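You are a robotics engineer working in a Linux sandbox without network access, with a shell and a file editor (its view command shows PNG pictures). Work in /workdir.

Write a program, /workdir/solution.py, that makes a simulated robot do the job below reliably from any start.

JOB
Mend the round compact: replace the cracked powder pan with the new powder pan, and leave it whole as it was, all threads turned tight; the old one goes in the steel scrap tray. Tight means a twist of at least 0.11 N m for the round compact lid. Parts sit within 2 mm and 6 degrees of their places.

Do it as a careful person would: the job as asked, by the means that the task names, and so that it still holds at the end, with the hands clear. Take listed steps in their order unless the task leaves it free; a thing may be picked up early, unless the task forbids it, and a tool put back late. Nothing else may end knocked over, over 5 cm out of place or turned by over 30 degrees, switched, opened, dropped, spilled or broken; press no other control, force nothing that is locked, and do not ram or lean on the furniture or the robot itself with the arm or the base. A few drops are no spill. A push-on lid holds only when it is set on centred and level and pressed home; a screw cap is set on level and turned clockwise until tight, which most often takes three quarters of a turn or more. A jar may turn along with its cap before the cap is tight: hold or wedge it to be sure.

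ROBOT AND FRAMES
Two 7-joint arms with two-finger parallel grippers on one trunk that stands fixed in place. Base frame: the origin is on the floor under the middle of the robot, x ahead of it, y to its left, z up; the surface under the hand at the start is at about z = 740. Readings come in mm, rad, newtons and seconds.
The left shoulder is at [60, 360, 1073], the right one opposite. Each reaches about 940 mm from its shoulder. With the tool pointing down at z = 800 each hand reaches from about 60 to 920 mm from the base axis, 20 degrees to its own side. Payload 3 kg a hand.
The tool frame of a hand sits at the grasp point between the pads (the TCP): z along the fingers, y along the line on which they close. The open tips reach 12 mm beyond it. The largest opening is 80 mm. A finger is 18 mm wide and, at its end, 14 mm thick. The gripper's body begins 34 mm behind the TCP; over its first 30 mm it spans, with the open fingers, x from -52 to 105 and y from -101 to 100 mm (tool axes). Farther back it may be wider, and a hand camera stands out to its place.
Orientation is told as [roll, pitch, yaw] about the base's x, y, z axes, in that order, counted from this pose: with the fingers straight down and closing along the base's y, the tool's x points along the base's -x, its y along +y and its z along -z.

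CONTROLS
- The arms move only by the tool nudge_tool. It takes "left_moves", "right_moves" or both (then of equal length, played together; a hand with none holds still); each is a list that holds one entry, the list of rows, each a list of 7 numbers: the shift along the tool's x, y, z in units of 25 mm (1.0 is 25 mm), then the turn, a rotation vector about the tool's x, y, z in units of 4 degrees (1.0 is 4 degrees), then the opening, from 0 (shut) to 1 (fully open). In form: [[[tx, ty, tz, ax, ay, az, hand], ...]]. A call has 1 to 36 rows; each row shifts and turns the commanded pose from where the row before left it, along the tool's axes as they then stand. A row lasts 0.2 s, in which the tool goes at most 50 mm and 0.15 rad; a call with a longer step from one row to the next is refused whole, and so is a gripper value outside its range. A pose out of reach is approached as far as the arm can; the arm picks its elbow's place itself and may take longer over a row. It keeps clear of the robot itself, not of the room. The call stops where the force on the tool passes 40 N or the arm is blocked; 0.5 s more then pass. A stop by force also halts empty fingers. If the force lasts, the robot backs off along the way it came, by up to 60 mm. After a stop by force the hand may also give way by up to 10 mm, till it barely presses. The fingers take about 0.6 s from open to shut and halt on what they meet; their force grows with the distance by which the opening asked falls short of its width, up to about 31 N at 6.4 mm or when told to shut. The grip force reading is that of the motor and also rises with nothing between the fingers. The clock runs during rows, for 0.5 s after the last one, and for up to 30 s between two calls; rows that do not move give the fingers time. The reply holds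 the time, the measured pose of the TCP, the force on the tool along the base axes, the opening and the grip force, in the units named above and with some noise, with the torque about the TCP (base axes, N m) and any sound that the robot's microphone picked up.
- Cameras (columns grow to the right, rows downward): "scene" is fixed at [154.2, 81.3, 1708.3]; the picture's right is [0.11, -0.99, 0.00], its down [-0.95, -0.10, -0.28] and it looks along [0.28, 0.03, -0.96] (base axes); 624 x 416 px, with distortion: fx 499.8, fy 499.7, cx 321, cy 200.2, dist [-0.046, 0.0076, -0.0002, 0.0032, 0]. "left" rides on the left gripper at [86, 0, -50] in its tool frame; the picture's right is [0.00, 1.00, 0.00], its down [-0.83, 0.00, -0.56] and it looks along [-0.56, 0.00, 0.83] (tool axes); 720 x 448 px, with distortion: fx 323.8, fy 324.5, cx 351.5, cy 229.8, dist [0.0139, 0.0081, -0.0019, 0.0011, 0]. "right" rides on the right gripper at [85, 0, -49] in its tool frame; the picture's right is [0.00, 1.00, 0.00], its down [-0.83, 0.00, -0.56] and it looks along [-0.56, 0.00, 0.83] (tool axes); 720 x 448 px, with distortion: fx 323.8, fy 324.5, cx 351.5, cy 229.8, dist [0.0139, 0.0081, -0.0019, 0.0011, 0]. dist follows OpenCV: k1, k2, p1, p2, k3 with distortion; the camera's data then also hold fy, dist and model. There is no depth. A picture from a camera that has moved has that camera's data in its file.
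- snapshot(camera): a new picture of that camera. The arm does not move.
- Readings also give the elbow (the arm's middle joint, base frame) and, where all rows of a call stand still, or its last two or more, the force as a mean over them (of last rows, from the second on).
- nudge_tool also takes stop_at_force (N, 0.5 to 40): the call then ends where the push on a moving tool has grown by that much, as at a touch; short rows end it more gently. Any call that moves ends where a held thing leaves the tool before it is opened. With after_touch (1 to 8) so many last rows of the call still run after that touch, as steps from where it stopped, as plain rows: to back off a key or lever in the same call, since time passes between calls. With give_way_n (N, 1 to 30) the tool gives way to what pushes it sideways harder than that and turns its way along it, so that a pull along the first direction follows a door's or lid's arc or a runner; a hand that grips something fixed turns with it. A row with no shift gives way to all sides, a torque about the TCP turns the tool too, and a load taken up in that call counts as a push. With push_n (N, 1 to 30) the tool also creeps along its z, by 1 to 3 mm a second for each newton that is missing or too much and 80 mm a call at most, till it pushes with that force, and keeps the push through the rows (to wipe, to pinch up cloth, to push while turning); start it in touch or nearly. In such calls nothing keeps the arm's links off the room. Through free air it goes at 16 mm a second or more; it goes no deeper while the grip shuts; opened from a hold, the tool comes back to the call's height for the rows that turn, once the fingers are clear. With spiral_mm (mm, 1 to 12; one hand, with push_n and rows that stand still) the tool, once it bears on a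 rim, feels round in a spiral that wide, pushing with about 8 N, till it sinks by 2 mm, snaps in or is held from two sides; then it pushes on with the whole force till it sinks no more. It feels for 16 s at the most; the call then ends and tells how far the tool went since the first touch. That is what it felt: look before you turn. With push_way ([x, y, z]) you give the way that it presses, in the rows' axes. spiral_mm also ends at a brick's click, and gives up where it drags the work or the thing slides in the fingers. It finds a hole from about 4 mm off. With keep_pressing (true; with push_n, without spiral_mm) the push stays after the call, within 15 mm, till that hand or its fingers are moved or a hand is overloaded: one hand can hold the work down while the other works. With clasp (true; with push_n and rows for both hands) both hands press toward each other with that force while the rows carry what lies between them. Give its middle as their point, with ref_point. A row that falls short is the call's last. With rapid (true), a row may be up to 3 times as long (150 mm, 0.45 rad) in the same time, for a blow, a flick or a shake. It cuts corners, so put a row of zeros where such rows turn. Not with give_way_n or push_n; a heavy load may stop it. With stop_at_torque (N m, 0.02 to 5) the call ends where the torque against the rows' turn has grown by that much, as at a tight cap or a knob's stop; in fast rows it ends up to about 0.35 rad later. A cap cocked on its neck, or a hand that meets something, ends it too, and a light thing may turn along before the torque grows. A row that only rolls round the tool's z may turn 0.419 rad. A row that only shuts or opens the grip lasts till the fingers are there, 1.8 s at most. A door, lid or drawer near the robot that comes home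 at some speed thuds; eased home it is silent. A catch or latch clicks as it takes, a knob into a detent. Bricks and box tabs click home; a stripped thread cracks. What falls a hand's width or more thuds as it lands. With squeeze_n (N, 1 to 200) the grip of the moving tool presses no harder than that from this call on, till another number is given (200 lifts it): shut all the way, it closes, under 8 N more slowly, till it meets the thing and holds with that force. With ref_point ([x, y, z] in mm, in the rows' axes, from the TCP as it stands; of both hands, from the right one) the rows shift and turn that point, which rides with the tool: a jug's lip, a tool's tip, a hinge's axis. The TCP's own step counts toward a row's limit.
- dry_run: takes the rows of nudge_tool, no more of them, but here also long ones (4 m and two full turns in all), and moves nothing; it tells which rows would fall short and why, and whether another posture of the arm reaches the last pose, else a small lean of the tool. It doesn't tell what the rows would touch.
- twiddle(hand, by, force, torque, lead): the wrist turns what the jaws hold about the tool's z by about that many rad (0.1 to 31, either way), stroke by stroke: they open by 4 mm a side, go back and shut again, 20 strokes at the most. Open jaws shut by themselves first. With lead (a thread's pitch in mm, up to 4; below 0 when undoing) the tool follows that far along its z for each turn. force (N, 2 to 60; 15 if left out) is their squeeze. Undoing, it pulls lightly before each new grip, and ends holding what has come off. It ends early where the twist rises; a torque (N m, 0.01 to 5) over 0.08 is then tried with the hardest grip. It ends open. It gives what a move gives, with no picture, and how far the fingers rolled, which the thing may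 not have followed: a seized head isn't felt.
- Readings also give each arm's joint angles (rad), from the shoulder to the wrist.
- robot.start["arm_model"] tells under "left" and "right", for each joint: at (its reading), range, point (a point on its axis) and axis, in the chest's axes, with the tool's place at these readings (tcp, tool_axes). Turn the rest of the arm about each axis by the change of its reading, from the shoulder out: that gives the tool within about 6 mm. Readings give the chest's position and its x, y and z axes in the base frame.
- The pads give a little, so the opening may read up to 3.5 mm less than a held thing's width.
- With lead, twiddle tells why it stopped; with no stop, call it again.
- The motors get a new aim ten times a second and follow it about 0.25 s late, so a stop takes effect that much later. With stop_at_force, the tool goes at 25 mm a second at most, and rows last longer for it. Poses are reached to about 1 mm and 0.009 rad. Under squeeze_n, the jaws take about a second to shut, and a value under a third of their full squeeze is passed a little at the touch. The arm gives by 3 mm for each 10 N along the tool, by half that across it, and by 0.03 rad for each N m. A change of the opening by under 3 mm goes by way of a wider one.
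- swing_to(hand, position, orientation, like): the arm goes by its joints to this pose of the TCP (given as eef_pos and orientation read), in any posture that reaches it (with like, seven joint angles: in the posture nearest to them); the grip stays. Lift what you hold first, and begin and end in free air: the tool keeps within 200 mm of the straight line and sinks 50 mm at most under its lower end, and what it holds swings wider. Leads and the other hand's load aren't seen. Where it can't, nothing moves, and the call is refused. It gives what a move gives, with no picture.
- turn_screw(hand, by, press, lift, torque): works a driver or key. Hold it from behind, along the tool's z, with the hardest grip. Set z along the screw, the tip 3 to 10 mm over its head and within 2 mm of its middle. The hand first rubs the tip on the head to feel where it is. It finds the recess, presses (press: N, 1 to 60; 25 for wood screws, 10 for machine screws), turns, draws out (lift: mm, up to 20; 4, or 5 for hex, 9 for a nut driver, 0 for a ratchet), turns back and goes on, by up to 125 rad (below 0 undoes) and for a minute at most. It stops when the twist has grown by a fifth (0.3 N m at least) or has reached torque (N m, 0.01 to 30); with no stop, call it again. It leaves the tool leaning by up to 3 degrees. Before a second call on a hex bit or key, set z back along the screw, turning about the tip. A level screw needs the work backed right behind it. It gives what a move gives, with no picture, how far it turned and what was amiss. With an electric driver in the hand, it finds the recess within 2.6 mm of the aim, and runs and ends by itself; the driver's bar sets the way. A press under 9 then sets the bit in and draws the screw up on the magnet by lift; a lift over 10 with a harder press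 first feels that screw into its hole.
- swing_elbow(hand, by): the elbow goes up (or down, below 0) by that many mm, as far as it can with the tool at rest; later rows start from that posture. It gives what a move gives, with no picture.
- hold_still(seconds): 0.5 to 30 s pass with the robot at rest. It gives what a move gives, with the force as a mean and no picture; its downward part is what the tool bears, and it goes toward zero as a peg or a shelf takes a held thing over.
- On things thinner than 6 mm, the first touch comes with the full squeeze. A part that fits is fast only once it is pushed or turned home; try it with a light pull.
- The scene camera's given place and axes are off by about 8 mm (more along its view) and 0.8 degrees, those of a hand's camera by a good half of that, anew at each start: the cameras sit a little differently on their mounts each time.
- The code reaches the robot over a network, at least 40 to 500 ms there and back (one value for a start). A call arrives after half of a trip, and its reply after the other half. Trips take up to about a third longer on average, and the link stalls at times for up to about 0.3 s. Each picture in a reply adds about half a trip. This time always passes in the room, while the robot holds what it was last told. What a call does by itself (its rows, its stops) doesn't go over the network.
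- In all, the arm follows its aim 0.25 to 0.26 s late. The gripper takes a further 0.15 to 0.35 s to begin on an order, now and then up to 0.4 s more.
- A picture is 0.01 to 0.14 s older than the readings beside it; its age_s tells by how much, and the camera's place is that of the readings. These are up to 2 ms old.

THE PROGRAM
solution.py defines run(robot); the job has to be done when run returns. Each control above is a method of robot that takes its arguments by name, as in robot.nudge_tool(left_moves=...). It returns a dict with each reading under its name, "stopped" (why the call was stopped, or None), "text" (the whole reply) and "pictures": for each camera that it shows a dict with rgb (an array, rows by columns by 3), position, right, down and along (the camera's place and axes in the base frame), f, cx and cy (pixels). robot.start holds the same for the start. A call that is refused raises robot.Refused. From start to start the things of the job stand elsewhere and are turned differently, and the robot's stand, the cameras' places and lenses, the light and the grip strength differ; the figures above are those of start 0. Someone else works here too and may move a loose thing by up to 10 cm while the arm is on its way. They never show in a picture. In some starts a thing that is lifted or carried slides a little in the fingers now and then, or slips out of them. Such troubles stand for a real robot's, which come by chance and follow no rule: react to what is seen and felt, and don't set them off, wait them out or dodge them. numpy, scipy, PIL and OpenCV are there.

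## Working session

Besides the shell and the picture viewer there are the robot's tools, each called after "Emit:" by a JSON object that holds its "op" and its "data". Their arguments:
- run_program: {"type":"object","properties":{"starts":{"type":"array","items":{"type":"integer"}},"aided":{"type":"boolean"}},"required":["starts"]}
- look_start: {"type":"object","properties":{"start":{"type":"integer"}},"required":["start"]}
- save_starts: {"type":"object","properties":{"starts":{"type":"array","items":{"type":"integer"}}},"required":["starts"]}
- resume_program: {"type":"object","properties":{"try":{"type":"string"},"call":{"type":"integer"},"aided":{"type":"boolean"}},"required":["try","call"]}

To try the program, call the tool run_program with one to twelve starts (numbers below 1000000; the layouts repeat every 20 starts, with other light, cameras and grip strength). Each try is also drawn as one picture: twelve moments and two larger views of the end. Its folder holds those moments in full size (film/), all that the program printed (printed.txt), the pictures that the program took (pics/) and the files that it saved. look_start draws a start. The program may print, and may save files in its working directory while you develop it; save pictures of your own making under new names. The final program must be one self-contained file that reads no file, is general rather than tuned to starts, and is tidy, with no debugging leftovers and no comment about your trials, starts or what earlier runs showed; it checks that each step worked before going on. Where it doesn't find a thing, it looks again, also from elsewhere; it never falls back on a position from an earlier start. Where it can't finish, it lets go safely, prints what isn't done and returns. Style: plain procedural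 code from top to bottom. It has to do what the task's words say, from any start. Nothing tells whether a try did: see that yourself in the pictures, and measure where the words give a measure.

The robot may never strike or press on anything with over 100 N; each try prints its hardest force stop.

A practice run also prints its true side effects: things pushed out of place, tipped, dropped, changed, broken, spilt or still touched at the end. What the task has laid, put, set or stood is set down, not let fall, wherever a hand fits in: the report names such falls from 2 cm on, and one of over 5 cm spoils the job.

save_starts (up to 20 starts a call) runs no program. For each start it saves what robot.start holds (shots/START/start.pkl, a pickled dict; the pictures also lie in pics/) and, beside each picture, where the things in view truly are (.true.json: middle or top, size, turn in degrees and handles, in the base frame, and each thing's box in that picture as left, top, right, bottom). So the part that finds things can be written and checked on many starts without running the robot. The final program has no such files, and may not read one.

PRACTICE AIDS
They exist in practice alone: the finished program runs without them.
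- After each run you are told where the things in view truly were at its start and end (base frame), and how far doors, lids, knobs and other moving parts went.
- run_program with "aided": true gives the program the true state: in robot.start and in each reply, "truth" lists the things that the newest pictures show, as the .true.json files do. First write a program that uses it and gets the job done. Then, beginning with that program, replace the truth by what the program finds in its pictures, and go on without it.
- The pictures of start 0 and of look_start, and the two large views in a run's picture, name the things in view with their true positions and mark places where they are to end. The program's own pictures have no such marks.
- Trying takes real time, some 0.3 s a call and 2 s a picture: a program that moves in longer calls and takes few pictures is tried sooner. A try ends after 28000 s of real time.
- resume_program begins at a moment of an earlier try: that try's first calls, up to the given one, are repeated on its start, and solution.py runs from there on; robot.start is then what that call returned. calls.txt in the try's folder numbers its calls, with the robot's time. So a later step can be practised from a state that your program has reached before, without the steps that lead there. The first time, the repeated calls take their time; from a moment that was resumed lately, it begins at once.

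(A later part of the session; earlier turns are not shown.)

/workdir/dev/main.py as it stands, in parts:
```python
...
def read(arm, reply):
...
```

```bash
cd /workdir; ls; ls dev runs | head -80; cat dev/main.py | sed -n 1,400p
```

```text
dev
pics
runs
shots
solution.py
start0
dev:
aided.py
collect.py
e1.py
e2.py
e3.py
lib0.py
main.py
mont.py
motion.py
mounts.pkl
out.sh
recmont.py
stats.py
t2.py
t3.py
t4.py
t5.py
t6.py
t7.py
trace.py
v1.py
v2.py
v3.py
zoom.py

runs:
002_start0
003_start0
004_start0
005_start0
006_start0
007_start0
008_start0
009_start0
010_start0
011_start0
012_start0
013_start0
014_start0
015_start1
016_start1
017_start1
018_start1
019_start10
019_start12
019_start2
019_start3
019_start4
019_start8
020_start10
020_start12
020_start5
020_start6
020_start7
020_start8
021_start1
021_start12
021_start8
022_start12
023_start12
024_start12
025_start12
"""Mend the round compact: swap its cracked powder pan for the new one.

One hand does the work and finds everything with its own camera. The lid is turned with the
fingertips pressed on its top, so that the same press holds the loose base on the board.
Lengths are in mm, angles in degrees, forces in N. A part's place is the middle of its foot.
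"""
from collections import namedtuple
from types import SimpleNamespace

import cv2
import numpy as np
from scipy.optimize import least_squares
from scipy.spatial.transform import Rotation

# seat: height of the foot in the whole compact; grip: TCP over the foot;
# rim: radius and height of the circle that is measured in pictures (the lid's gold ring).
Part = namedtuple("Part", "colour radius height seat grip rim")
PARTS = {
    "base": Part("purple", 29.0, 17.0, 0.0, 15.0, (29.1, 11.5)),
    "cracked pan": Part("peach", 20.0, 13.0, 12.0, 18.8, (19.4, 13.0)),
    "new pan": Part("peach", 20.0, 13.0, 12.0, 18.8, (19.4, 13.0)),
    "bezel": Part("gold", 25.0, 13.0, 17.0, 14.5, (24.9, 13.2)),
    "puff": Part("pink", 21.0, 11.0, 27.0, 16.5, (21.1, 9.3)),
    "lid": Part("purple", 29.5, 32.3, 12.0, 24.0, (19.2, 32.3)),
}
# Hue, its tolerance and full saturation, with the board taken as neutral grey.
COLOURS = {"purple": (-6, 26, 0.42), "pink": (24, 18, 0.26), "peach": (55, 10, 0.5), "gold": (68, 11, 0.5)}
TABLE, BOARD_THICKNESS, BOARD_HALF = 740.0, 12.0, (165.0, 230.0)
TRAY_HALF, TRAY_FLOOR, TRAY_RIM = (55.0, 55.0), 4.0, 13.0
THREAD_RISE, THREAD_TURN = 3.75, 540.0
TIGHT = 0.15  # N m, with a margin over the 0.11 that is asked

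TIP = 12.0  # fingertips beyond the TCP
GIVE = 0.3  # mm that the arm yields for each N along the tool
REACH = 790.0  # from the shoulder, level, with the tool pointing down
HOVER = 70.0  # TCP over the board when the empty hand travels
BEYOND = 55.0  # with the TCP this far past a thing, the camera looks nearly straight down on it
DOWN = np.diag([-1.0, 1.0, -1.0])
UP = np.array([0.0, 0.0, 1.0])
WAYS = np.array([[np.cos(a), np.sin(a), 0.0] for a in np.radians(np.arange(0, 360, 5))])
CELL = 2.5
PLAN = np.mgrid[150:860:CELL, -450:450:CELL, 0:1].transpose(1, 2, 3, 0)[:, :, 0]


class Mishap(Exception):
    """A check failed; the step is begun again."""


def check(holds, otherwise):
    if not holds:
        raise Mishap(otherwise)


def wrap(angle, period=360.0):
    return (angle + period / 2) % period - period / 2


def apart(a, b):
    return np.linalg.norm(a[..., :2] - b[..., :2], axis=-1)


def at_height(point, z):
    return np.array([point[0], point[1], z])


# ---------------------------------------------------------------- moving

def attitude(yaw, lean=0.0):
    return Rotation.from_euler("yz", [lean, yaw], degrees=True).as_matrix() @ DOWN


def new_arm(robot, side):
    start, model = robot.start, robot.start["arm_model"][side]
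    arm = SimpleNamespace(
        robot=robot, side=side, outward=1 if side == "left" else -1, opening=80.0, held=None, heard="",
        shoulder=np.add(start["chest position"], np.dot(model["point"][0], start["chest axes"])),
        sense=np.sign(model["axis"][6][2]), wrist_range=np.degrees(model["range"][6]),
        yaw=0.0, wrist=np.degrees(start[side + "_joint angles"][6]), mount=np.zeros(6), bias=np.zeros(3))
    read(arm, start)
    return arm


def read(arm, reply):
    side = arm.side
    angles = np.degrees(reply[side + "_orientation"])
    wrist = np.degrees(reply[side + "_joint angles"][6])
    rough = arm.yaw + arm.sense * (wrist - arm.wrist)
    arm.yaw, arm.lean, arm.wrist = rough + wrap(angles[2] - rough), angles[1], wrist
    arm.rot = Rotation.from_euler("xyz", angles, degrees=True).as_matrix() @ DOWN
    arm.pos = np.array(reply[side + "_eef_pos"], float)
    arm.load = reply[side + "_wrist_force"][2]
    arm.twist = reply[side + "_ft_torque"][2]
    arm.width = reply[side + "_gripper_width"]
    arm.heard += " ".join(line for line in reply["text"].splitlines() if line.startswith("heard"))


def holding(arm, name):
    return -4.0 < arm.width - 2 * PARTS[name].radius < 1.0


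def nudge(arm, rows, **options):
    """Play rows of shifts and turns; True if they ran to their end."""
    rows = [[*map(float, row), arm.opening / 80] for row in rows]
    for first in range(0, len(rows), 36):
        reply = arm.robot.nudge_tool(**{arm.side + "_moves": [rows[first:first + 36]]}, **options)
        read(arm, reply)
        check(not arm.held or holding(arm, arm.held), f"the {arm.held} slipped in the fingers or out of them")
        if reply["stopped"]:
            return False
    return True


def stay(arm, rows=1, **options):
    return nudge(arm, np.zeros((rows, 6)), **options)


def shift(arm, by, step=5.0, **options):
    count = max(1, int(np.ceil(np.linalg.norm(by) / step)))
    return nudge(arm, [[*(arm.rot.T @ by / count / 25), 0, 0, 0]] * count, **options)


def roll(arm, by, step, **options):
    """Turn about the vertical, anticlockwise from above for a positive angle."""
    count = int(np.ceil(abs(by) / step))
    return nudge(arm, [[0, 0, 0, 0, 0, -by / count / 4]] * count, **options)


def fly(arm, to, yaw=None, lean=0.0):
    """Go through free air in a straight line, starting and ending gently."""
    way, turn, tip = np.subtract(to, arm.pos), 0.0 if yaw is None else yaw - arm.yaw, lean - arm.lean
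    steps = max(np.linalg.norm(way) / (18 if arm.held else 30), np.hypot(turn, tip) / 7, 1.5)
    share = (1 - np.cos(np.linspace(0, np.pi, int(np.ceil(steps * np.pi / 2)) + 1))) / 2
    frames = [arm.rot] + [attitude(arm.yaw + turn * s, arm.lean + tip * s) for s in share[1:]]
    rows = [[*(a.T @ way * s / 25), *Rotation.from_matrix(a.T @ b).as_rotvec(degrees=True) / 4]
            for a, b, s in zip(frames, frames[1:], np.diff(share))]
    check(nudge(arm, rows), "the arm was stopped on its way")


def travel(arm, to, yaw=None, lean=0.0):
    """Rise first, cross over, sink last."""
    if to[2] > arm.pos[2] + 3:
        fly(arm, at_height(arm.pos, to[2]), lean=arm.lean)
    if to[2] < arm.pos[2] - 30:
        fly(arm, at_height(to, arm.pos[2]), yaw, lean)
    fly(arm, to, yaw, lean)


def settle(arm, to):
    """Work off what the joints' friction leaves of a move."""
    for _ in range(8):
        if apart(to, arm.pos) < 0.6 and abs(to[2] - arm.pos[2]) < 0.7:
            return
        shift(arm, 0.8 * (to - arm.pos))
    check(np.linalg.norm(to - arm.pos) < 2.0, "the arm doesn't reach its aim")


def sink(arm, to):
    check(shift(arm, to - arm.pos, step=3.0, stop_at_force=4), "something is in the hand's way")
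    settle(arm, to)


def touch(arm, lowest):
    check(not shift(arm, (lowest - arm.pos[2]) * UP, step=1.25, stop_at_force=2.5), "the hand met nothing below")


def ease(arm):
    if arm.load > 2:
        shift(arm, GIVE * arm.load * UP)


def let_go(arm, opening):
    """Open by stages, so that no pad drags the part along."""
    width, arm.held = arm.width, None
    ease(arm)
    for stage in (width - 2, width + 2, width + 6, opening):
        arm.opening = float(np.clip(stage, 0, 80))
        stay(arm)


def wrist_span(arm):
    low, high = sorted(arm.yaw + arm.sense * (arm.wrist_range - arm.wrist))
    return low + 14, high - 14


# ---------------------------------------------------------------- seeing

def look(arm):
    """Take a picture and balance it on its commonest pale tint, which is the board's."""
    picture = arm.robot.snapshot(camera=arm.side)["pictures"][arm.side]
    rgb = cv2.GaussianBlur(picture["rgb"].astype(np.float32), (0, 0), 0.8) + 2
    some = rgb[::3, ::3].reshape(-1, 3)
    tints = np.log(some[:, [0, 2]] / some[:, 1:2])
    counts = cv2.GaussianBlur(np.histogram2d(*tints.T, bins=40, range=[[-0.25, 0.25]] * 2)[0], (0, 0), 1.5)
    common = (np.array(np.unravel_index(counts.argmax(), counts.shape)) + 0.5) / 80 - 0.25
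    red, green, blue = cv2.split(rgb / np.median(some[abs(tints - common).max(1) < 0.04], axis=0))
    light, chroma = (red + green + blue) / 3, (red - green) + 1j * (red + green - 2 * blue) / 3 ** 0.5
    view = SimpleNamespace(picture=picture, light=light, yellow=chroma.imag, tint=chroma / light)
    pose_camera(view, arm.mount, arm.bias)
    return view


def pose_camera(view, mount, bias):
    axes = np.transpose([view.picture[key] for key in ("right", "down", "along")])
    view.eye = view.picture["position"] - bias + axes @ mount[:3]
    view.axes = axes @ Rotation.from_rotvec(mount[3:], degrees=True).as_matrix()


def sample(view, image, points, unseen=0.0):
    """The image's values where these points of the room appear in it."""
    lens = view.picture
    x, y, depth = np.moveaxis((points - view.eye) @ view.axes, -1, 0)
    x, y = x / np.maximum(depth, 1), y / np.maximum(depth, 1)
    k1, k2, p1, p2, k3 = lens["dist"]
    s = np.minimum(x * x + y * y, 4)
    radial = 1 + s * (k1 + s * (k2 + s * k3))
    column = lens["cx"] + lens["f"] * (x * radial + 2 * p1 * x * y + p2 * (s + 2 * x * x))
    row = lens["cy"] + lens["fy"] * (y * radial + p1 * (s + 2 * y * y) + 2 * p2 * x * y)
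    return cv2.remap(image.astype(np.float32), column.astype(np.float32), row.astype(np.float32),
                     cv2.INTER_LINEAR, borderValue=unseen)


def colour(view, name, most=1.0):
    hue, tolerance, saturation = COLOURS[PARTS[name].colour]
    off = abs(np.angle(view.tint * np.exp(-1j * np.radians(hue)), deg=True))
    return np.clip(abs(view.tint) / saturation, 0, most) * np.clip(2 - 2 * off / tolerance, 0, 1)


def walls(view, name, places, ways, radius):
    """Where a part's own colour runs on down a wall that faces the camera."""
    return ((places - view.eye) @ ways.T + radius < 0) & (PARTS[name].colour != "peach")


def match(view, name, places):
    """Of many places, the one where the part's outline stands out best, and how well (0 to 1)."""
    part, ways, image = PARTS[name], WAYS[::3], colour(view, name)
    radius, height = (part.radius, part.height - 2) if name == "lid" else part.rim
    heights = np.where(walls(view, name, places, ways, radius), 0.0, height)
    outline = places[:, None] + radius * ways + heights[..., None] * UP
    scores = (sample(view, image, outline - 2.5 * ways) - sample(view, image, outline + 2.5 * ways)).mean(1)
    return scores.max(), places[scores.argmax()]


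def rim_points(view, name, place, reach):
    """Where the part's rim crosses each spoke from its supposed middle; NaN where it isn't seen."""
    radius, height = PARTS[name].rim
    circle, steps = place + height * UP + radius * WAYS, np.arange(-reach - 1.25, reach + 1.3, 0.25)
    image = view.yellow if name == "lid" else colour(view, name, most=1.4)
    profile = sample(view, image, circle[:, None] + WAYS[:, None] * steps[:, None], np.nan)
    inner, middle, outer = profile[:, :-10], profile[:, 5:-5], profile[:, 10:]
    edge = np.nan_to_num(5 * np.minimum(middle - inner, middle - outer) if name == "lid" else inner - outer)
    near_peak = abs(np.arange(edge.shape[1]) - edge.argmax(1)[:, None]) < 7
    weights = np.clip(edge - 0.5 * edge.max(1, keepdims=True), 0, None) * near_peak
    offsets = weights @ steps[5:-5] / (weights.sum(1) + 1e-9)
    seen = (edge.max(1) > 0.3) & ((name == "lid") | ~walls(view, name, place, WAYS, radius))
    return circle + WAYS * np.where(seen, offsets, np.nan)[:, None]


def rim_rays(view, name, place, reach):
    points = rim_points(view, name, place, reach)
    return (points[~np.isnan(points[:, 0])] - view.eye) @ view.axes


def misses(view, name, rays, place):
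    radius, height = PARTS[name].rim
    ways = rays @ view.axes.T
    return apart(view.eye + ways * (place[2] + height - view.eye[2]) / ways[:, 2:], place) - radius


def fit(view, name, guess, free=2):
    """The place that puts the rim on its edges, moving the first `free` coordinates; else None."""
    place = np.array(guess, float)
    for reach in (6, 3, 1.5):
        rays = rim_rays(view, name, place, reach)
        if len(rays) < 14:
            return None
        place[:free] = least_squares(lambda p: misses(view, name, rays, np.r_[p, place[free:]]),
                                     place[:free], loss="cauchy", f_scale=0.4).x
    return place if np.sum(abs(misses(view, name, rays, place)) < 0.6) >= 14 else None


def inset(points, box):
    """How far points lie inside a rectangle, given as middle, yaw and half sizes."""
    middle, yaw, half = box
    along = (points[..., :2] - middle[:2]) @ attitude(yaw)[:2, :2]
    return (half - abs(along)).min(-1)


def best_box(evidence, half, inner, outer, yaws):
    """The rectangle in a plan with most evidence in one band of insets and least in another."""
    size = int((np.hypot(*half) - outer[0]) / CELL)
    cells = np.mgrid[-size:size + 1, -size:size + 1].transpose(1, 2, 0) * CELL
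    found = []
    for yaw in yaws:
        depth = inset(cells, (np.zeros(2), yaw, half))
        pro, contra = [(depth > low) & (depth < high) for low, high in (inner, outer)]
        scores = cv2.filter2D(evidence, -1, pro / pro.sum() - contra / contra.sum(), borderType=cv2.BORDER_CONSTANT)
        found.append((scores.max(), (PLAN.reshape(-1, 3)[scores.argmax()], yaw, half)))
    return max(found, key=lambda entry: entry[0])


def spot_tray(view, bench):
    light = np.log(sample(view, view.light, PLAN + (bench.top + TRAY_RIM) * UP, np.nan))
    lines = np.clip(np.nan_to_num(np.hypot(*np.gradient(light))) / 0.1, 0, 1) * (inset(PLAN, bench.board) > -15)
    return best_box(lines.astype(np.float32), TRAY_HALF, (-2, 11), (-17, -7), range(0, 90, 4))


# ---------------------------------------------------------------- finding

def survey(arms):
    """Find the board, the compact, the new pan and the tray from high up, with both cameras."""
    for ahead, height in ((480, 1070), (400, 1120), (560, 1120)):
        views = []
        for arm in arms:
            fly(arm, [ahead, 190 * arm.outward, height], 0, 24)
            views.append(look(arm))
        top = TABLE + BOARD_THICKNESS
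        grey = sum(sample(view, np.where(abs(view.tint) < 0.15, 1, -1), PLAN + top * UP) for view in views)
        board_score, board = best_box(grey.clip(-1, 1), BOARD_HALF, (0, 40), (-25, 0), range(-90, 90, 3))
        bench = SimpleNamespace(top=top, board=board, at={})
        tray_score, bench.tray = max((spot_tray(view, bench) for view in views), key=lambda entry: entry[0])
        places = PLAN[inset(PLAN, board) > 0] + top * UP
        lid_score, lid = max((match(view, "lid", places + PARTS["lid"].seat * UP) for view in views),
                             key=lambda entry: entry[0])
        pan_score, pan = max((match(view, "new pan", places) for view in views), key=lambda entry: entry[0])
        if board_score > 1.0 and min(tray_score, lid_score, pan_score) > 0.3:
            bench.at = {name: at_height(lid, top + part.seat) for name, part in PARTS.items()}
            bench.at["new pan"] = pan
            return bench
    raise Mishap("the board, the compact, the new pan and the tray weren't all seen")


def in_base(bench, name):
    return apart(bench.at[name], bench.at["base"]) < 10


def note(bench, name, place):
    """Record a part's place. Parts that are stacked move as one."""
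    old = bench.at[name]
    if apart(old, place) > 3 and abs(old[2] - place[2]) < 6:
        for other, there in bench.at.items():
            if apart(there, old) < 10:
                bench.at[other] = at_height(there + place - old, there[2])
    bench.at[name] = np.array(place)


def spot(view, bench, name, within):
    """Look for a part near its last place, on each level where it may lie; None if it isn't there."""
    last, part = bench.at[name], PARTS[name]
    places = PLAN[(apart(PLAN, last) < within) & (inset(PLAN, bench.board) > -20)]
    for other, there in bench.at.items():
        if PARTS[other].colour == part.colour and apart(there, last) > 35:
            places = places[apart(places, there) > 25]
    levels = [last[2], bench.top, bench.top + part.seat]
    if not len(places):
        return None
    score, guess = max((match(view, name, places + z * UP) for z in set(levels)), key=lambda entry: entry[0])
    place = fit(view, name, guess, free=3) if score > 0.4 else None
    if place is None:
        return guess if score > 0.6 and name != "lid" else None
    for z in levels:
        if abs(z - place[2]) < 2.5:
            return fit(view, name, at_height(place, z))
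    return place


def clear_yaw(arm, bench, name, place):
    """The smallest turn of the hand that leaves room for the fingers and keeps the arm within reach."""
    def cost(yaw):
        frame = attitude(yaw)
        spread = np.outer([-1, 1], PARTS[name].radius + np.array([15, 25, 35])).ravel()
        fingers = place + spread[:, None] * frame[:, 1]
        gaps = [apart(fingers, there).min() - PARTS[other].radius for other, there in bench.at.items()
                if other != name and apart(there, place) > 10]
        gaps.append(abs(inset(fingers, bench.tray)).min() + 5)
        stretch = apart(place - BEYOND * frame[:, 0], arm.shoulder) - REACH
        return max(0, 18 - min(gaps)) + max(0, stretch) + abs(yaw) / 100
    return min(-arm.outward * np.arange(-30, 151, 15), key=cost)


def look_down(arm, place, yaw, height):
    travel(arm, at_height(place - BEYOND * attitude(yaw)[:, 0], height), yaw)
    return look(arm)


def find(arm, bench, name):
    """Measure a part's place from right above it, with an empty hand; search the board if it is gone."""
    lookouts = [(bench.at[name], 0, 200), (bench.board[0], 0, 300), (bench.board[0], -90 * arm.outward, 300)]
    for _ in range(8):
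        last = bench.at[name]
        view = look_down(arm, last, clear_yaw(arm, bench, name, last), bench.top + HOVER)
        place = spot(view, bench, name, 14)
        if place is not None and apart(place, last) < 14:
            note(bench, name, place)
            return place, view
        place = spot(view, bench, name, 140)
        while place is None and lookouts:
            over, yaw, height = lookouts.pop(0)
            travel(arm, at_height(over, bench.top + height), yaw, 20)
            place = spot(look(arm), bench, name, 600)
        if place is None:
```

```bash
cd /workdir; sed -n 400,800p dev/main.py; cat dev/trace.py
```

```text
        if place is None:
            break
        note(bench, name, place)
    raise Mishap(f"the {name} wasn't found")


def find_tray(arm, bench):
    for over, height in ((bench.tray[0], 130), (bench.tray[0], 200), (bench.board[0], 300), (None, 130)):
        over = bench.tray[0] if over is None else over
        travel(arm, at_height(over, bench.top + height), 0, 10)
        score, tray = spot_tray(look(arm), bench)
        if score > 0.3:
            bench.tray = tray
            if apart(tray[0], over) < 30:
                return at_height(tray[0], bench.top + TRAY_FLOOR)
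    raise Mishap("the scrap tray wasn't found")


def calibrate(arm, bench):
    """Solve for how the camera sits on the hand, from views of the lid's ring; then feel the lid's height."""
    views, rays, tools = [], [], []
    for yaw, lean, ahead, aside, height in ((0, 0, 0, 0, 150), (0, 22, 0, 0, 100), (0, 0, 40, 35, 75),
                                            (90, 0, 0, -35, 75), (170, 0, 30, 0, 80), (90, -12, 30, 0, 85)):
        yaw *= -arm.outward
        travel(arm, at_height(bench.at["lid"] + attitude(yaw) @ [-ahead, aside, 0], bench.top + height), yaw, lean)
        view = look(arm)
        place = spot(view, bench, "lid", 40)
        if place is None:
            find(arm, bench, "lid")
            raise Mishap("the compact wasn't where it had been")
        if not views:
            note(bench, "lid", at_height(place, bench.at["lid"][2]))
        views.append(view)
        rays.append(rim_rays(view, "lid", place, 2))
        tools.append((arm.rot, view.picture["position"] - arm.pos))
    # The camera's given place and the tool's reading differ by a small constant in the base frame.
    terms = np.vstack([np.c_[rot, np.eye(3)[:, :2]] for rot, _ in tools])
    bias = np.append(np.linalg.lstsq(terms, np.concatenate([arm_to_eye for _, arm_to_eye in tools]), rcond=None)[0][3:], 0)

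    def errors(unknown):
        for view in views:
            pose_camera(view, unknown[:6], bias)
        return [misses(view, "lid", ray, unknown[6:]) for view, ray in zip(views, rays)]

    best = least_squares(lambda unknown: np.concatenate(errors(unknown)), np.r_[np.zeros(6), bench.at["lid"]],
                         loss="soft_l1", f_scale=0.2).x
    check(max(np.median(abs(error)) for error in errors(best)) < 0.35, "the views of the compact don't agree")
    felt = feel_top(arm, "lid", best[6:], arm.yaw, 26) - PARTS["lid"].height
    check(abs(felt - best[8]) < 4, "the lid wasn't felt where it was seen")
    arm.mount, arm.bias, bench.top = best[:6], bias + (best[8] - felt) * UP, felt - PARTS["lid"].seat
    bench.at = {name: at_height(there, bench.top) if name == "new pan" else
                at_height(best[6:], bench.top + PARTS[name].seat) for name, there in bench.at.items()}


# ---------------------------------------------------------------- handling

def feel_top(arm, name, place, yaw, opening):
    """Stand the fingertips on a part's top; gives the height of that top."""
    contact = place + (PARTS[name].height + TIP) * UP
    arm.opening = opening
    travel(arm, at_height(place, max(arm.pos[2], contact[2] + 12)), yaw)
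    sink(arm, contact + 5 * UP)
    touch(arm, contact[2] - 6)
    return arm.pos[2] - TIP


def carrying_height(arm, bench):
    tallest = max(there[2] + PARTS[name].height for name, there in bench.at.items() if name != arm.held)
    return tallest + 6 + arm.offset[2]


def pick(arm, bench, name):
    part = PARTS[name]
    place, _ = find(arm, bench, name)
    arm.opening = 2 * part.radius + 16
    travel(arm, at_height(place, arm.pos[2]), clear_yaw(arm, bench, name, place))
    settle(arm, at_height(place, arm.pos[2]))
    sink(arm, place + part.grip * UP)
    before, arm.opening, arm.heard = arm.pos, 0.0, ""
    if name == "bezel" and in_base(bench, name):
        # Barely shut, the tips slide down to the base's neck and hold the base while the bezel is pulled.
        stay(arm, squeeze_n=3)
        stay(arm, 10, push_n=14)
        stay(arm, 2, squeeze_n=200)
        shift(arm, (GIVE * arm.load + 3) * UP, step=2.5)
        place = place + 2 * UP
    else:
        stay(arm, squeeze_n=200)
    check(holding(arm, name), f"the fingers closed to {arm.width:.0f} mm, which isn't the {name}")
    arm.offset = (arm.rot.T @ (place - arm.pos)) * [1, 0, 1]
    arm.gripped = look(arm)
    arm.gripped.place = arm.pos + arm.rot @ arm.offset
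    seen = fit(arm.gripped, name, arm.gripped.place)
    print("in hand", name, None if seen is None else (arm.rot.T @ (seen - arm.gripped.place)).round(1))
    check(seen is None or apart(seen, arm.gripped.place) < 4, f"the {name} isn't in the middle of the fingers")
    arm.held = name
    fly(arm, at_height(before, carrying_height(arm, bench)))


def has_slid(arm):
    """Compare the held part's rim with the picture from when it was gripped."""
    then, now = arm.gripped, look(arm)
    now.eye, now.axes = then.eye, then.axes
    before, after = (rim_points(view, arm.held, then.place, 3) for view in (then, now))
    seen = ~np.isnan(before[:, 0])
    same = apart(before, after)[seen] < 0.8
    print("slid?", arm.held, seen.sum(), same.sum())
    return same.sum() < 0.5 * seen.sum()


def carry(arm, bench, place, yaw):
    """Bring the held part over a place; gives the TCP's position for setting it there."""
    goal = place - attitude(yaw) @ arm.offset
    travel(arm, at_height(goal, carrying_height(arm, bench)), yaw)
    return goal


def release(arm, bench, spare=16):
    """Open, see that the part stayed between the pads, and rise."""
    name = arm.held
    bench.at[name] = place = arm.pos + arm.rot @ arm.offset
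    for _ in range(3):
        let_go(arm, 2 * PARTS[name].radius + spare)
        score, seen = match(look(arm), name, place + np.outer(np.arange(-10, 11), arm.rot[:, 1]))
        print("released", name, round(float(score), 2), apart(seen, place).round())
        if apart(seen, place) < spare / 2 - 1:
            break
        arm.opening = 0.0
        stay(arm)
    else:
        let_go(arm, 80)
    fly(arm, at_height(arm.pos, bench.top + HOVER))


def free_place(arm, bench, avoid):
    """A roomy place on the board near the base."""
    room = [apart(PLAN, there) - 30 for name, there in bench.at.items() if name != arm.held]
    room += [apart(PLAN, there) for there in avoid]
    room += [-inset(PLAN, bench.tray), inset(PLAN, bench.board) + 10, REACH - apart(PLAN, arm.shoulder)]
    worth = np.minimum(np.min(room, axis=0), 72) - 0.12 * apart(PLAN, bench.at["base"])
    return at_height(PLAN.reshape(-1, 3)[worth.argmax()], bench.top)


def park(arm, bench):
    avoid = []
    for _ in range(3):
        place = free_place(arm, bench, avoid)
        goal = carry(arm, bench, place, clear_yaw(arm, bench, arm.held, place))
        if shift(arm, goal + 9 * UP - arm.pos, step=3.0, stop_at_force=4):
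            touch(arm, goal[2] - 10)
            release(arm, bench)
            return
        avoid.append(place)
    raise Mishap(f"there is no free place for the {arm.held}")


def recover(arm, bench):
    """After a mishap: set down what is still held, open and rise."""
    name = arm.held
    if name and holding(arm, name):
        park(arm, bench)
    if arm.held:
        bench.at[name] = at_height(arm.pos, bench.top)
    if arm.width < 75:
        let_go(arm, max(arm.width + 12, 26))
    fly(arm, at_height(arm.pos, max(arm.pos[2], bench.top + HOVER)), lean=arm.lean)


# ---------------------------------------------------------------- the steps of the job

def stand_on_lid(arm, bench, end):
    """Put the fingertips on the lid with the wrist at one end of its span; gives the turn that is free."""
    place, _ = find(arm, bench, "lid")
    check(in_base(bench, "lid"), "the lid isn't on the base")
    fly(arm, at_height(place, arm.pos[2]))
    span = wrist_span(arm)
    feel_top(arm, "lid", place, span[end], 26)
    return span[1] - span[0]


def lid_rise(arm, bench):
    """With the fingertips on the lid: how far it stands over its closed height."""
    foot = arm.pos[2] - TIP - PARTS["lid"].height
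    bench.at["lid"] = at_height(arm.pos, foot)
    return foot - bench.top - PARTS["lid"].seat


def unscrew(arm, bench):
    turned = 0.0
    for _ in range(5):
        free, begun = stand_on_lid(arm, bench, 0), arm.yaw
        if lid_rise(arm, bench) < 0.6:
            stay(arm, 4, push_n=26)
            roll(arm, 36, 6, push_n=26)
        roll(arm, begun + free - arm.yaw, 14, push_n=16)
        turned += arm.yaw - begun
        rise = lid_rise(arm, bench)
        print("unscrew", round(turned), round(rise, 1))
        ease(arm)
        if turned > THREAD_TURN + 40 and rise > THREAD_RISE - 0.8:
            return
    raise Mishap("the lid doesn't come up")


def lift_out(arm, bench, name, below):
    """Pick a part; if it was in the base, see that what lay under it stayed behind."""
    pick(arm, bench, name)
    if in_base(bench, name):
        view = look_down(arm, bench.at[below], arm.yaw, arm.pos[2])
        place = spot(view, bench, below, 140)
        if place is None:
            goal = carry(arm, bench, bench.at[name], arm.yaw)
            touch(arm, goal[2] - 10)
            release(arm, bench)
            raise Mishap(f"the {below} wasn't seen to stay behind")
        bench.at[name] = at_height(arm.pos, bench.top)
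        note(bench, below, place)


def take_off(arm, bench, name, below):
    find(arm, bench, name)
    if apart(bench.at[name], bench.at["base"]) > 75:
        return
    if name == "lid" and in_base(bench, name):
        unscrew(arm, bench)
    lift_out(arm, bench, name, below)
    park(arm, bench)


def scrap(arm, bench, name, below):
    place = find_tray(arm, bench)
    lift_out(arm, bench, name, below)
    goal = carry(arm, bench, place, clear_yaw(arm, bench, name, place))
    sink(arm, goal + 7 * UP)
    touch(arm, goal[2] - 8)
    release(arm, bench, spare=10)
    find(arm, bench, name)
    find_tray(arm, bench)
    check(inset(bench.at[name], bench.tray) > 22, f"the {name} doesn't lie in the tray")


def seat(arm, bench, name, below, force):
    """Set a part on the one below it and press it home."""
    find(arm, bench, below)
    check(in_base(bench, below), f"the {below} isn't in the base")
    pick(arm, bench, name)
    yaw = clear_yaw(arm, bench, name, bench.at[below])
    for _ in range(3):
        last = bench.at[below]
        view = look_down(arm, last, yaw, carrying_height(arm, bench))
        place = spot(view, bench, below, 14)
        place = spot(view, bench, below, 140) if place is None else place
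        check(place is not None, f"the {below} wasn't seen")
        note(bench, below, place)
        if apart(place, last) < 14:
            break
    if name == "lid":
        ring = fit(view, "bezel", at_height(place, bench.top + PARTS["bezel"].seat))
        place = place if ring is None or apart(ring, place) > 2.5 else ring
    level = bench.top + PARTS[name].seat + (THREAD_RISE if name == "lid" else 0)
    goal = carry(arm, bench, at_height(place, level), yaw)
    clear = bench.at[below][2] + PARTS[below].height + 4 + arm.offset[2]
    settle(arm, at_height(goal, arm.pos[2]))
    sink(arm, at_height(goal, clear))
    check(not has_slid(arm), f"the {name} has slid in the fingers")
    arm.heard = ""
    touch(arm, goal[2] - 6)
    print("touched", name, (arm.pos - goal).round(1))
    stay(arm, 6, push_n=force)
    proud = arm.pos[2] - goal[2]
    print("pressed", name, (arm.pos - goal).round(1), arm.heard)
    if proud > 1.5:
        ease(arm)
        raise Mishap(f"the {name} stands {proud:.1f} mm too high")
    release(arm, bench)
    bench.at[name] = at_height(bench.at[name], level)


def put_in(arm, bench, name, below, force):
    seat(arm, bench, name, below, force)
    place, view = find(arm, bench, name)
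    check(in_base(bench, name) and abs(place[2] - bench.top - PARTS[name].seat) < 2.5, f"the {name} isn't in its seat")
    if name == "bezel":
        check("snap" in arm.heard, "the bezel didn't snap on")
    else:
        holder = fit(view, below, at_height(place, bench.at[below][2]))
        print("centred", name, None if holder is None else (place - holder).round(1))
        check(holder is not None and apart(place, holder) < 1.7, f"the {name} is off centre")


def close(arm, bench):
    find(arm, bench, "lid")
    if in_base(bench, "lid"):
        unscrew(arm, bench)
        lift_out(arm, bench, "lid", "puff")
        park(arm, bench)
    seat(arm, bench, "lid", "puff", 6)
    for _ in range(5):
        free = stand_on_lid(arm, bench, 1)
        lowest = arm.yaw - free
        stay(arm, 3, push_n=12)
        runs_on = roll(arm, 45 - free, 9, push_n=12, stop_at_torque=0.08)
        print("screw", round(arm.yaw - lowest), round(lid_rise(arm, bench), 1))
        if not runs_on:
            for force in (24, 30):
                stay(arm, 4, push_n=force)
                rise = lid_rise(arm, bench)
                check(rise < 1.0, f"the lid jams {rise:.1f} mm too high")
                stopped = not roll(arm, -20, 1.5, push_n=force, stop_at_torque=TIGHT)
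                print("tight", force, stopped, arm.twist, round(arm.yaw - lowest), round(rise, 1))
                if stopped:
                    ease(arm)
                    return
        lid_rise(arm, bench)
        ease(arm)
    raise Mishap("the lid doesn't get tight")


def attempt(arm, bench, step, details):
    for left in (4, 3, 2, 1, 0):
        try:
            return step(arm, bench, *details)
        except (Mishap, arm.robot.Refused) as trouble:
            print(f"Mishap: {trouble}.")
            for _ in range(3):
                try:
                    recover(arm, bench)
                    break
                except (Mishap, arm.robot.Refused) as more:
                    print(f"Mishap: {more}.")
            check(left and not arm.held, trouble)


def run(robot):
    steps = [("measure the compact", calibrate),
             ("take off the lid", take_off, "lid", "puff"),
             ("take out the puff", take_off, "puff", "bezel"),
             ("take off the bezel", take_off, "bezel", "cracked pan"),
             ("put the cracked pan in the tray", scrap, "cracked pan", "base"),
             ("put in the new pan", put_in, "new pan", "base", 6),
             ("snap on the bezel", put_in, "bezel", "new pan", 14),
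             ("put in the puff", put_in, "puff", "bezel", 3),
             ("screw the lid tight", close)]
    arms = [new_arm(robot, side) for side in ("left", "right")]
    try:
        bench = survey(arms)
        things = np.array([bench.at["base"], bench.at["new pan"], bench.tray[0]])
        arm, idle = sorted(arms, key=lambda one: apart(things, one.shoulder).max())
        fly(idle, [380, 480 * idle.outward, 1070], 0)
        while steps:
            _, step, *details = steps[0]
            attempt(arm, bench, step, details)
            steps.pop(0)
        travel(arm, at_height(arm.pos, bench.top + 150))
        print("The compact is mended and the cracked pan is in the scrap tray.")
    except (Mishap, robot.Refused) as trouble:
        print(f"Stopped: {trouble}. Not done: {', '.join(step[0] for step in steps) or 'lifting the hand clear'}.")


# ======== development trace
import pickle, sys as _sys
_log = open("trace.txt", "w"); _rec = []; _T = {}
_print = print
def print(*a):
    _print(*a, file=_log, flush=True)
    if str(a[0]).startswith(("Mishap", "Stopped", "The compact", "tight")): _print(*a)
class _Robot:
    def __init__(self, robot): self.r = robot; self.start = robot.start; self.Refused = robot.Refused; self.n = 0
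    def who(self):
        f = _sys._getframe(2); names = []
        while f and f.f_code.co_name not in ("attempt", "run"): names.append(f.f_code.co_name); f = f.f_back
        return ">".join(n for n in names[::-1] if n != "nudge")
    def nudge_tool(self, **k):
        self.n += 1; rep = self.r.nudge_tool(**k); side = "left" if "left_moves" in k else "right"; self.last = rep
        extra = [l[:110] for l in rep["text"].split("\n") if not l.startswith(("left_", "right_", "chest", "time_s", "right joints", "left joints"))]
        _print("  ", self.n, self.who(), rep["time_s"], rep[side + "_eef_pos"], round(np.degrees(rep[side + "_orientation"][2])), "F", rep[side + "_wrist_force"], "T", rep[side + "_ft_torque"][2], "w", rep[side + "_gripper_width"], rep[side + "_finger_force"], *extra, file=_log, flush=True)
        return rep
    def snapshot(self, camera):
        self.n += 1; rep = self.r.snapshot(camera=camera)
        now = {x["name"]: x for x in rep.get("truth") or [] if "centre" in x and ("pan" in x["name"] or "round" in x["name"] or x["name"] in ("gold bezel", "powder puff", "steel scrap tray"))}
        for k, x in now.items():
            if k not in _T or np.linalg.norm(np.subtract(x["centre"], _T[k]["centre"])) > 1.8 or x["tilt"] != _T[k]["tilt"]:
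                _print("      truth", k, x["centre"], "tilt", x["tilt"], file=_log)
        _T.update(now); p = dict(rep["pictures"][camera]); p["rgb"] = cv2.imencode(".png", p["rgb"])[1]
        _rec.append(dict(n=self.n, tag=self.who(), side=camera, pic=p, truth=dict(_T), mount=_arms[camera].mount, bias=_arms[camera].bias, pos=_arms[camera].pos, rot=_arms[camera].rot, held=_arms[camera].held))
        _print("  ", self.n, self.who(), "picture", len(_rec) - 1, file=_log, flush=True)
        return rep
_arms = {}; _new_arm = new_arm; _note = note; _run = run
def new_arm(robot, side): _arms[side] = _new_arm(robot, side); return _arms[side]
def note(bench, name, place):
    t = [x for k, x in _T.items() if k.endswith(name.split()[-1]) and name.split()[0] in k]
    _print("      note", name, place.round(1), "err", (place - [*t[0]["centre"][:2], t[0]["foot_top_z"][0]]).round(1) if t else "", file=_log); _note(bench, name, place)
def run(robot):
    try: _run(_Robot(robot))
    finally: pickle.dump(_rec, open("rec.pkl", "wb"))
```

```bash
cd /workdir; cat dev/main.py dev/trace.py > solution.py; python3 -c "import ast;ast.parse(open('solution.py').read())"; cat dev/recmont.py
```

```text
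import sys,pickle,cv2,numpy as np
run,idx,cols=sys.argv[1],sys.argv[2],int(sys.argv[3])
sc=float(sys.argv[4]) if len(sys.argv)>4 else 0.7
import glob
R=pickle.load(open(glob.glob(f'runs/*{run}/rec.pkl')[-1],'rb'))
if idx=='l':
    print([(i,r['tag']) for i,r in enumerate(R)]); sys.exit()
ims=[]
for i in eval(idx):
    im=cv2.resize(np.ascontiguousarray(R[i]['pic']['rgb'][:,:,::-1]),None,fx=sc,fy=sc,interpolation=cv2.INTER_AREA)
    cv2.putText(im,f"{i} {R[i]['tag']}",(4,14),0,0.45,(0,255,255),1); ims.append(im)
while len(ims)%cols: ims.append(ims[0]*0)
cv2.imwrite('pics/v.png',np.vstack([np.hstack(ims[i:i+cols]) for i in range(0,len(ims),cols)]))
```

Emit:
{"op": "run_program", "data": {"starts": [1,8], "aided": true}}

```text
start 1: the program ran to its end; ended at 545 s after 296 calls; force stops 0; side effects: none; picture: runs/026_start1/film.png
truly, at the start (base frame, mm): round compact base middle [378.0, -9.0, 760.0], turned -121.0 degrees; new powder pan middle [391.0, -160.0, 758.0], turned 150.0 degrees; round compact lid middle [378.0, -9.0, 780.0], turned -121.0 degrees; scrap tray top [497.0, 64.0, 756.0], turned -172.0 degrees; black sock tray middle [585.0, -425.0, 757.0], turned -90.0 degrees; steel scrap tray middle [497.0, 64.0, 759.0], turned -172.0 degrees; repairs work board middle [445.0, 40.0, 746.0], turned -90.0 degrees; compact leaflet middle [742.0, -32.0, 873.0], turned -89.0 degrees; white guest towel middle [546.0, -650.0, 757.0]
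truly, at the end (base frame, mm): round compact base middle [386.0, -4.0, 760.0], turned -119.0 degrees; new powder pan middle [386.0, -4.0, 770.0], turned 149.0 degrees; round compact lid middle [386.0, -4.0, 780.0], turned -53.0 degrees; cracked powder pan middle [496.0, 63.0, 762.0], turned -148.0 degrees; scrap tray top [497.0, 64.0, 756.0], turned -172.0 degrees; repairs work board middle [445.0, 40.0, 746.0], turned -90.0 degrees; steel scrap tray middle [497.0, 64.0, 759.0], turned -172.0 degrees; compact leaflet middle [742.0, -32.0, 873.0], turned -89.0 degrees
tight 24 True 0.03 282 -0.4
The compact is mended and the cracked pan is in the scrap tray.

start 8: the program ran to its end; ended at 319 s after 225 calls; force stops 0; side effects: none; picture: runs/026_start8/film.png
truly, at the start (base frame, mm): round compact base middle [645.0, -150.0, 760.0], turned -46.0 degrees; new powder pan middle [504.0, -288.0, 758.0], turned 9.0 degrees; round compact lid middle [645.0, -150.0, 780.0], turned -46.0 degrees; scrap tray top [596.0, -9.0, 756.0], turned 12.0 degrees; steel scrap tray middle [596.0, -9.0, 759.0], turned 12.0 degrees; repairs work board middle [584.0, -67.0, 746.0], turned -86.0 degrees
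truly, at the end (base frame, mm): round compact base middle [648.0, -148.0, 760.0], turned -45.0 degrees; new powder pan middle [504.0, -288.0, 758.0], turned 9.0 degrees; powder puff middle [696.0, -232.0, 757.0], turned -43.0 degrees; gold bezel middle [648.0, -148.0, 777.0], turned -45.0 degrees; round compact lid middle [544.0, -169.0, 768.0], turned -169.0 degrees; cracked powder pan middle [647.0, -148.0, 770.0], turned -45.0 degrees; scrap tray top [596.0, -8.0, 756.0], turned 12.0 degrees; repairs work board middle [584.0, -66.0, 746.0], turned -86.0 degrees; steel scrap tray middle [596.0, -8.0, 759.0], turned 12.0 degrees; compact leaflet middle [922.0, -47.0, 873.0], turned -91.0 degrees
Mishap: the puff isn't in the middle of the fingers.
Mishap: the bezel isn't in the middle of the fingers.
Mishap: the bezel isn't in the middle of the fingers.
Mishap: the bezel isn't in the middle of the fingers.
Mishap: the bezel isn't in the middle of the fingers.
Mishap: the bezel isn't in the middle of the fingers.
Stopped: the bezel isn't in the middle of the fingers. Not done: take off the bezel, put the cracked pan in the tray, put in the new pan, snap on the bezel, put in the puff, screw the lid tight.
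```

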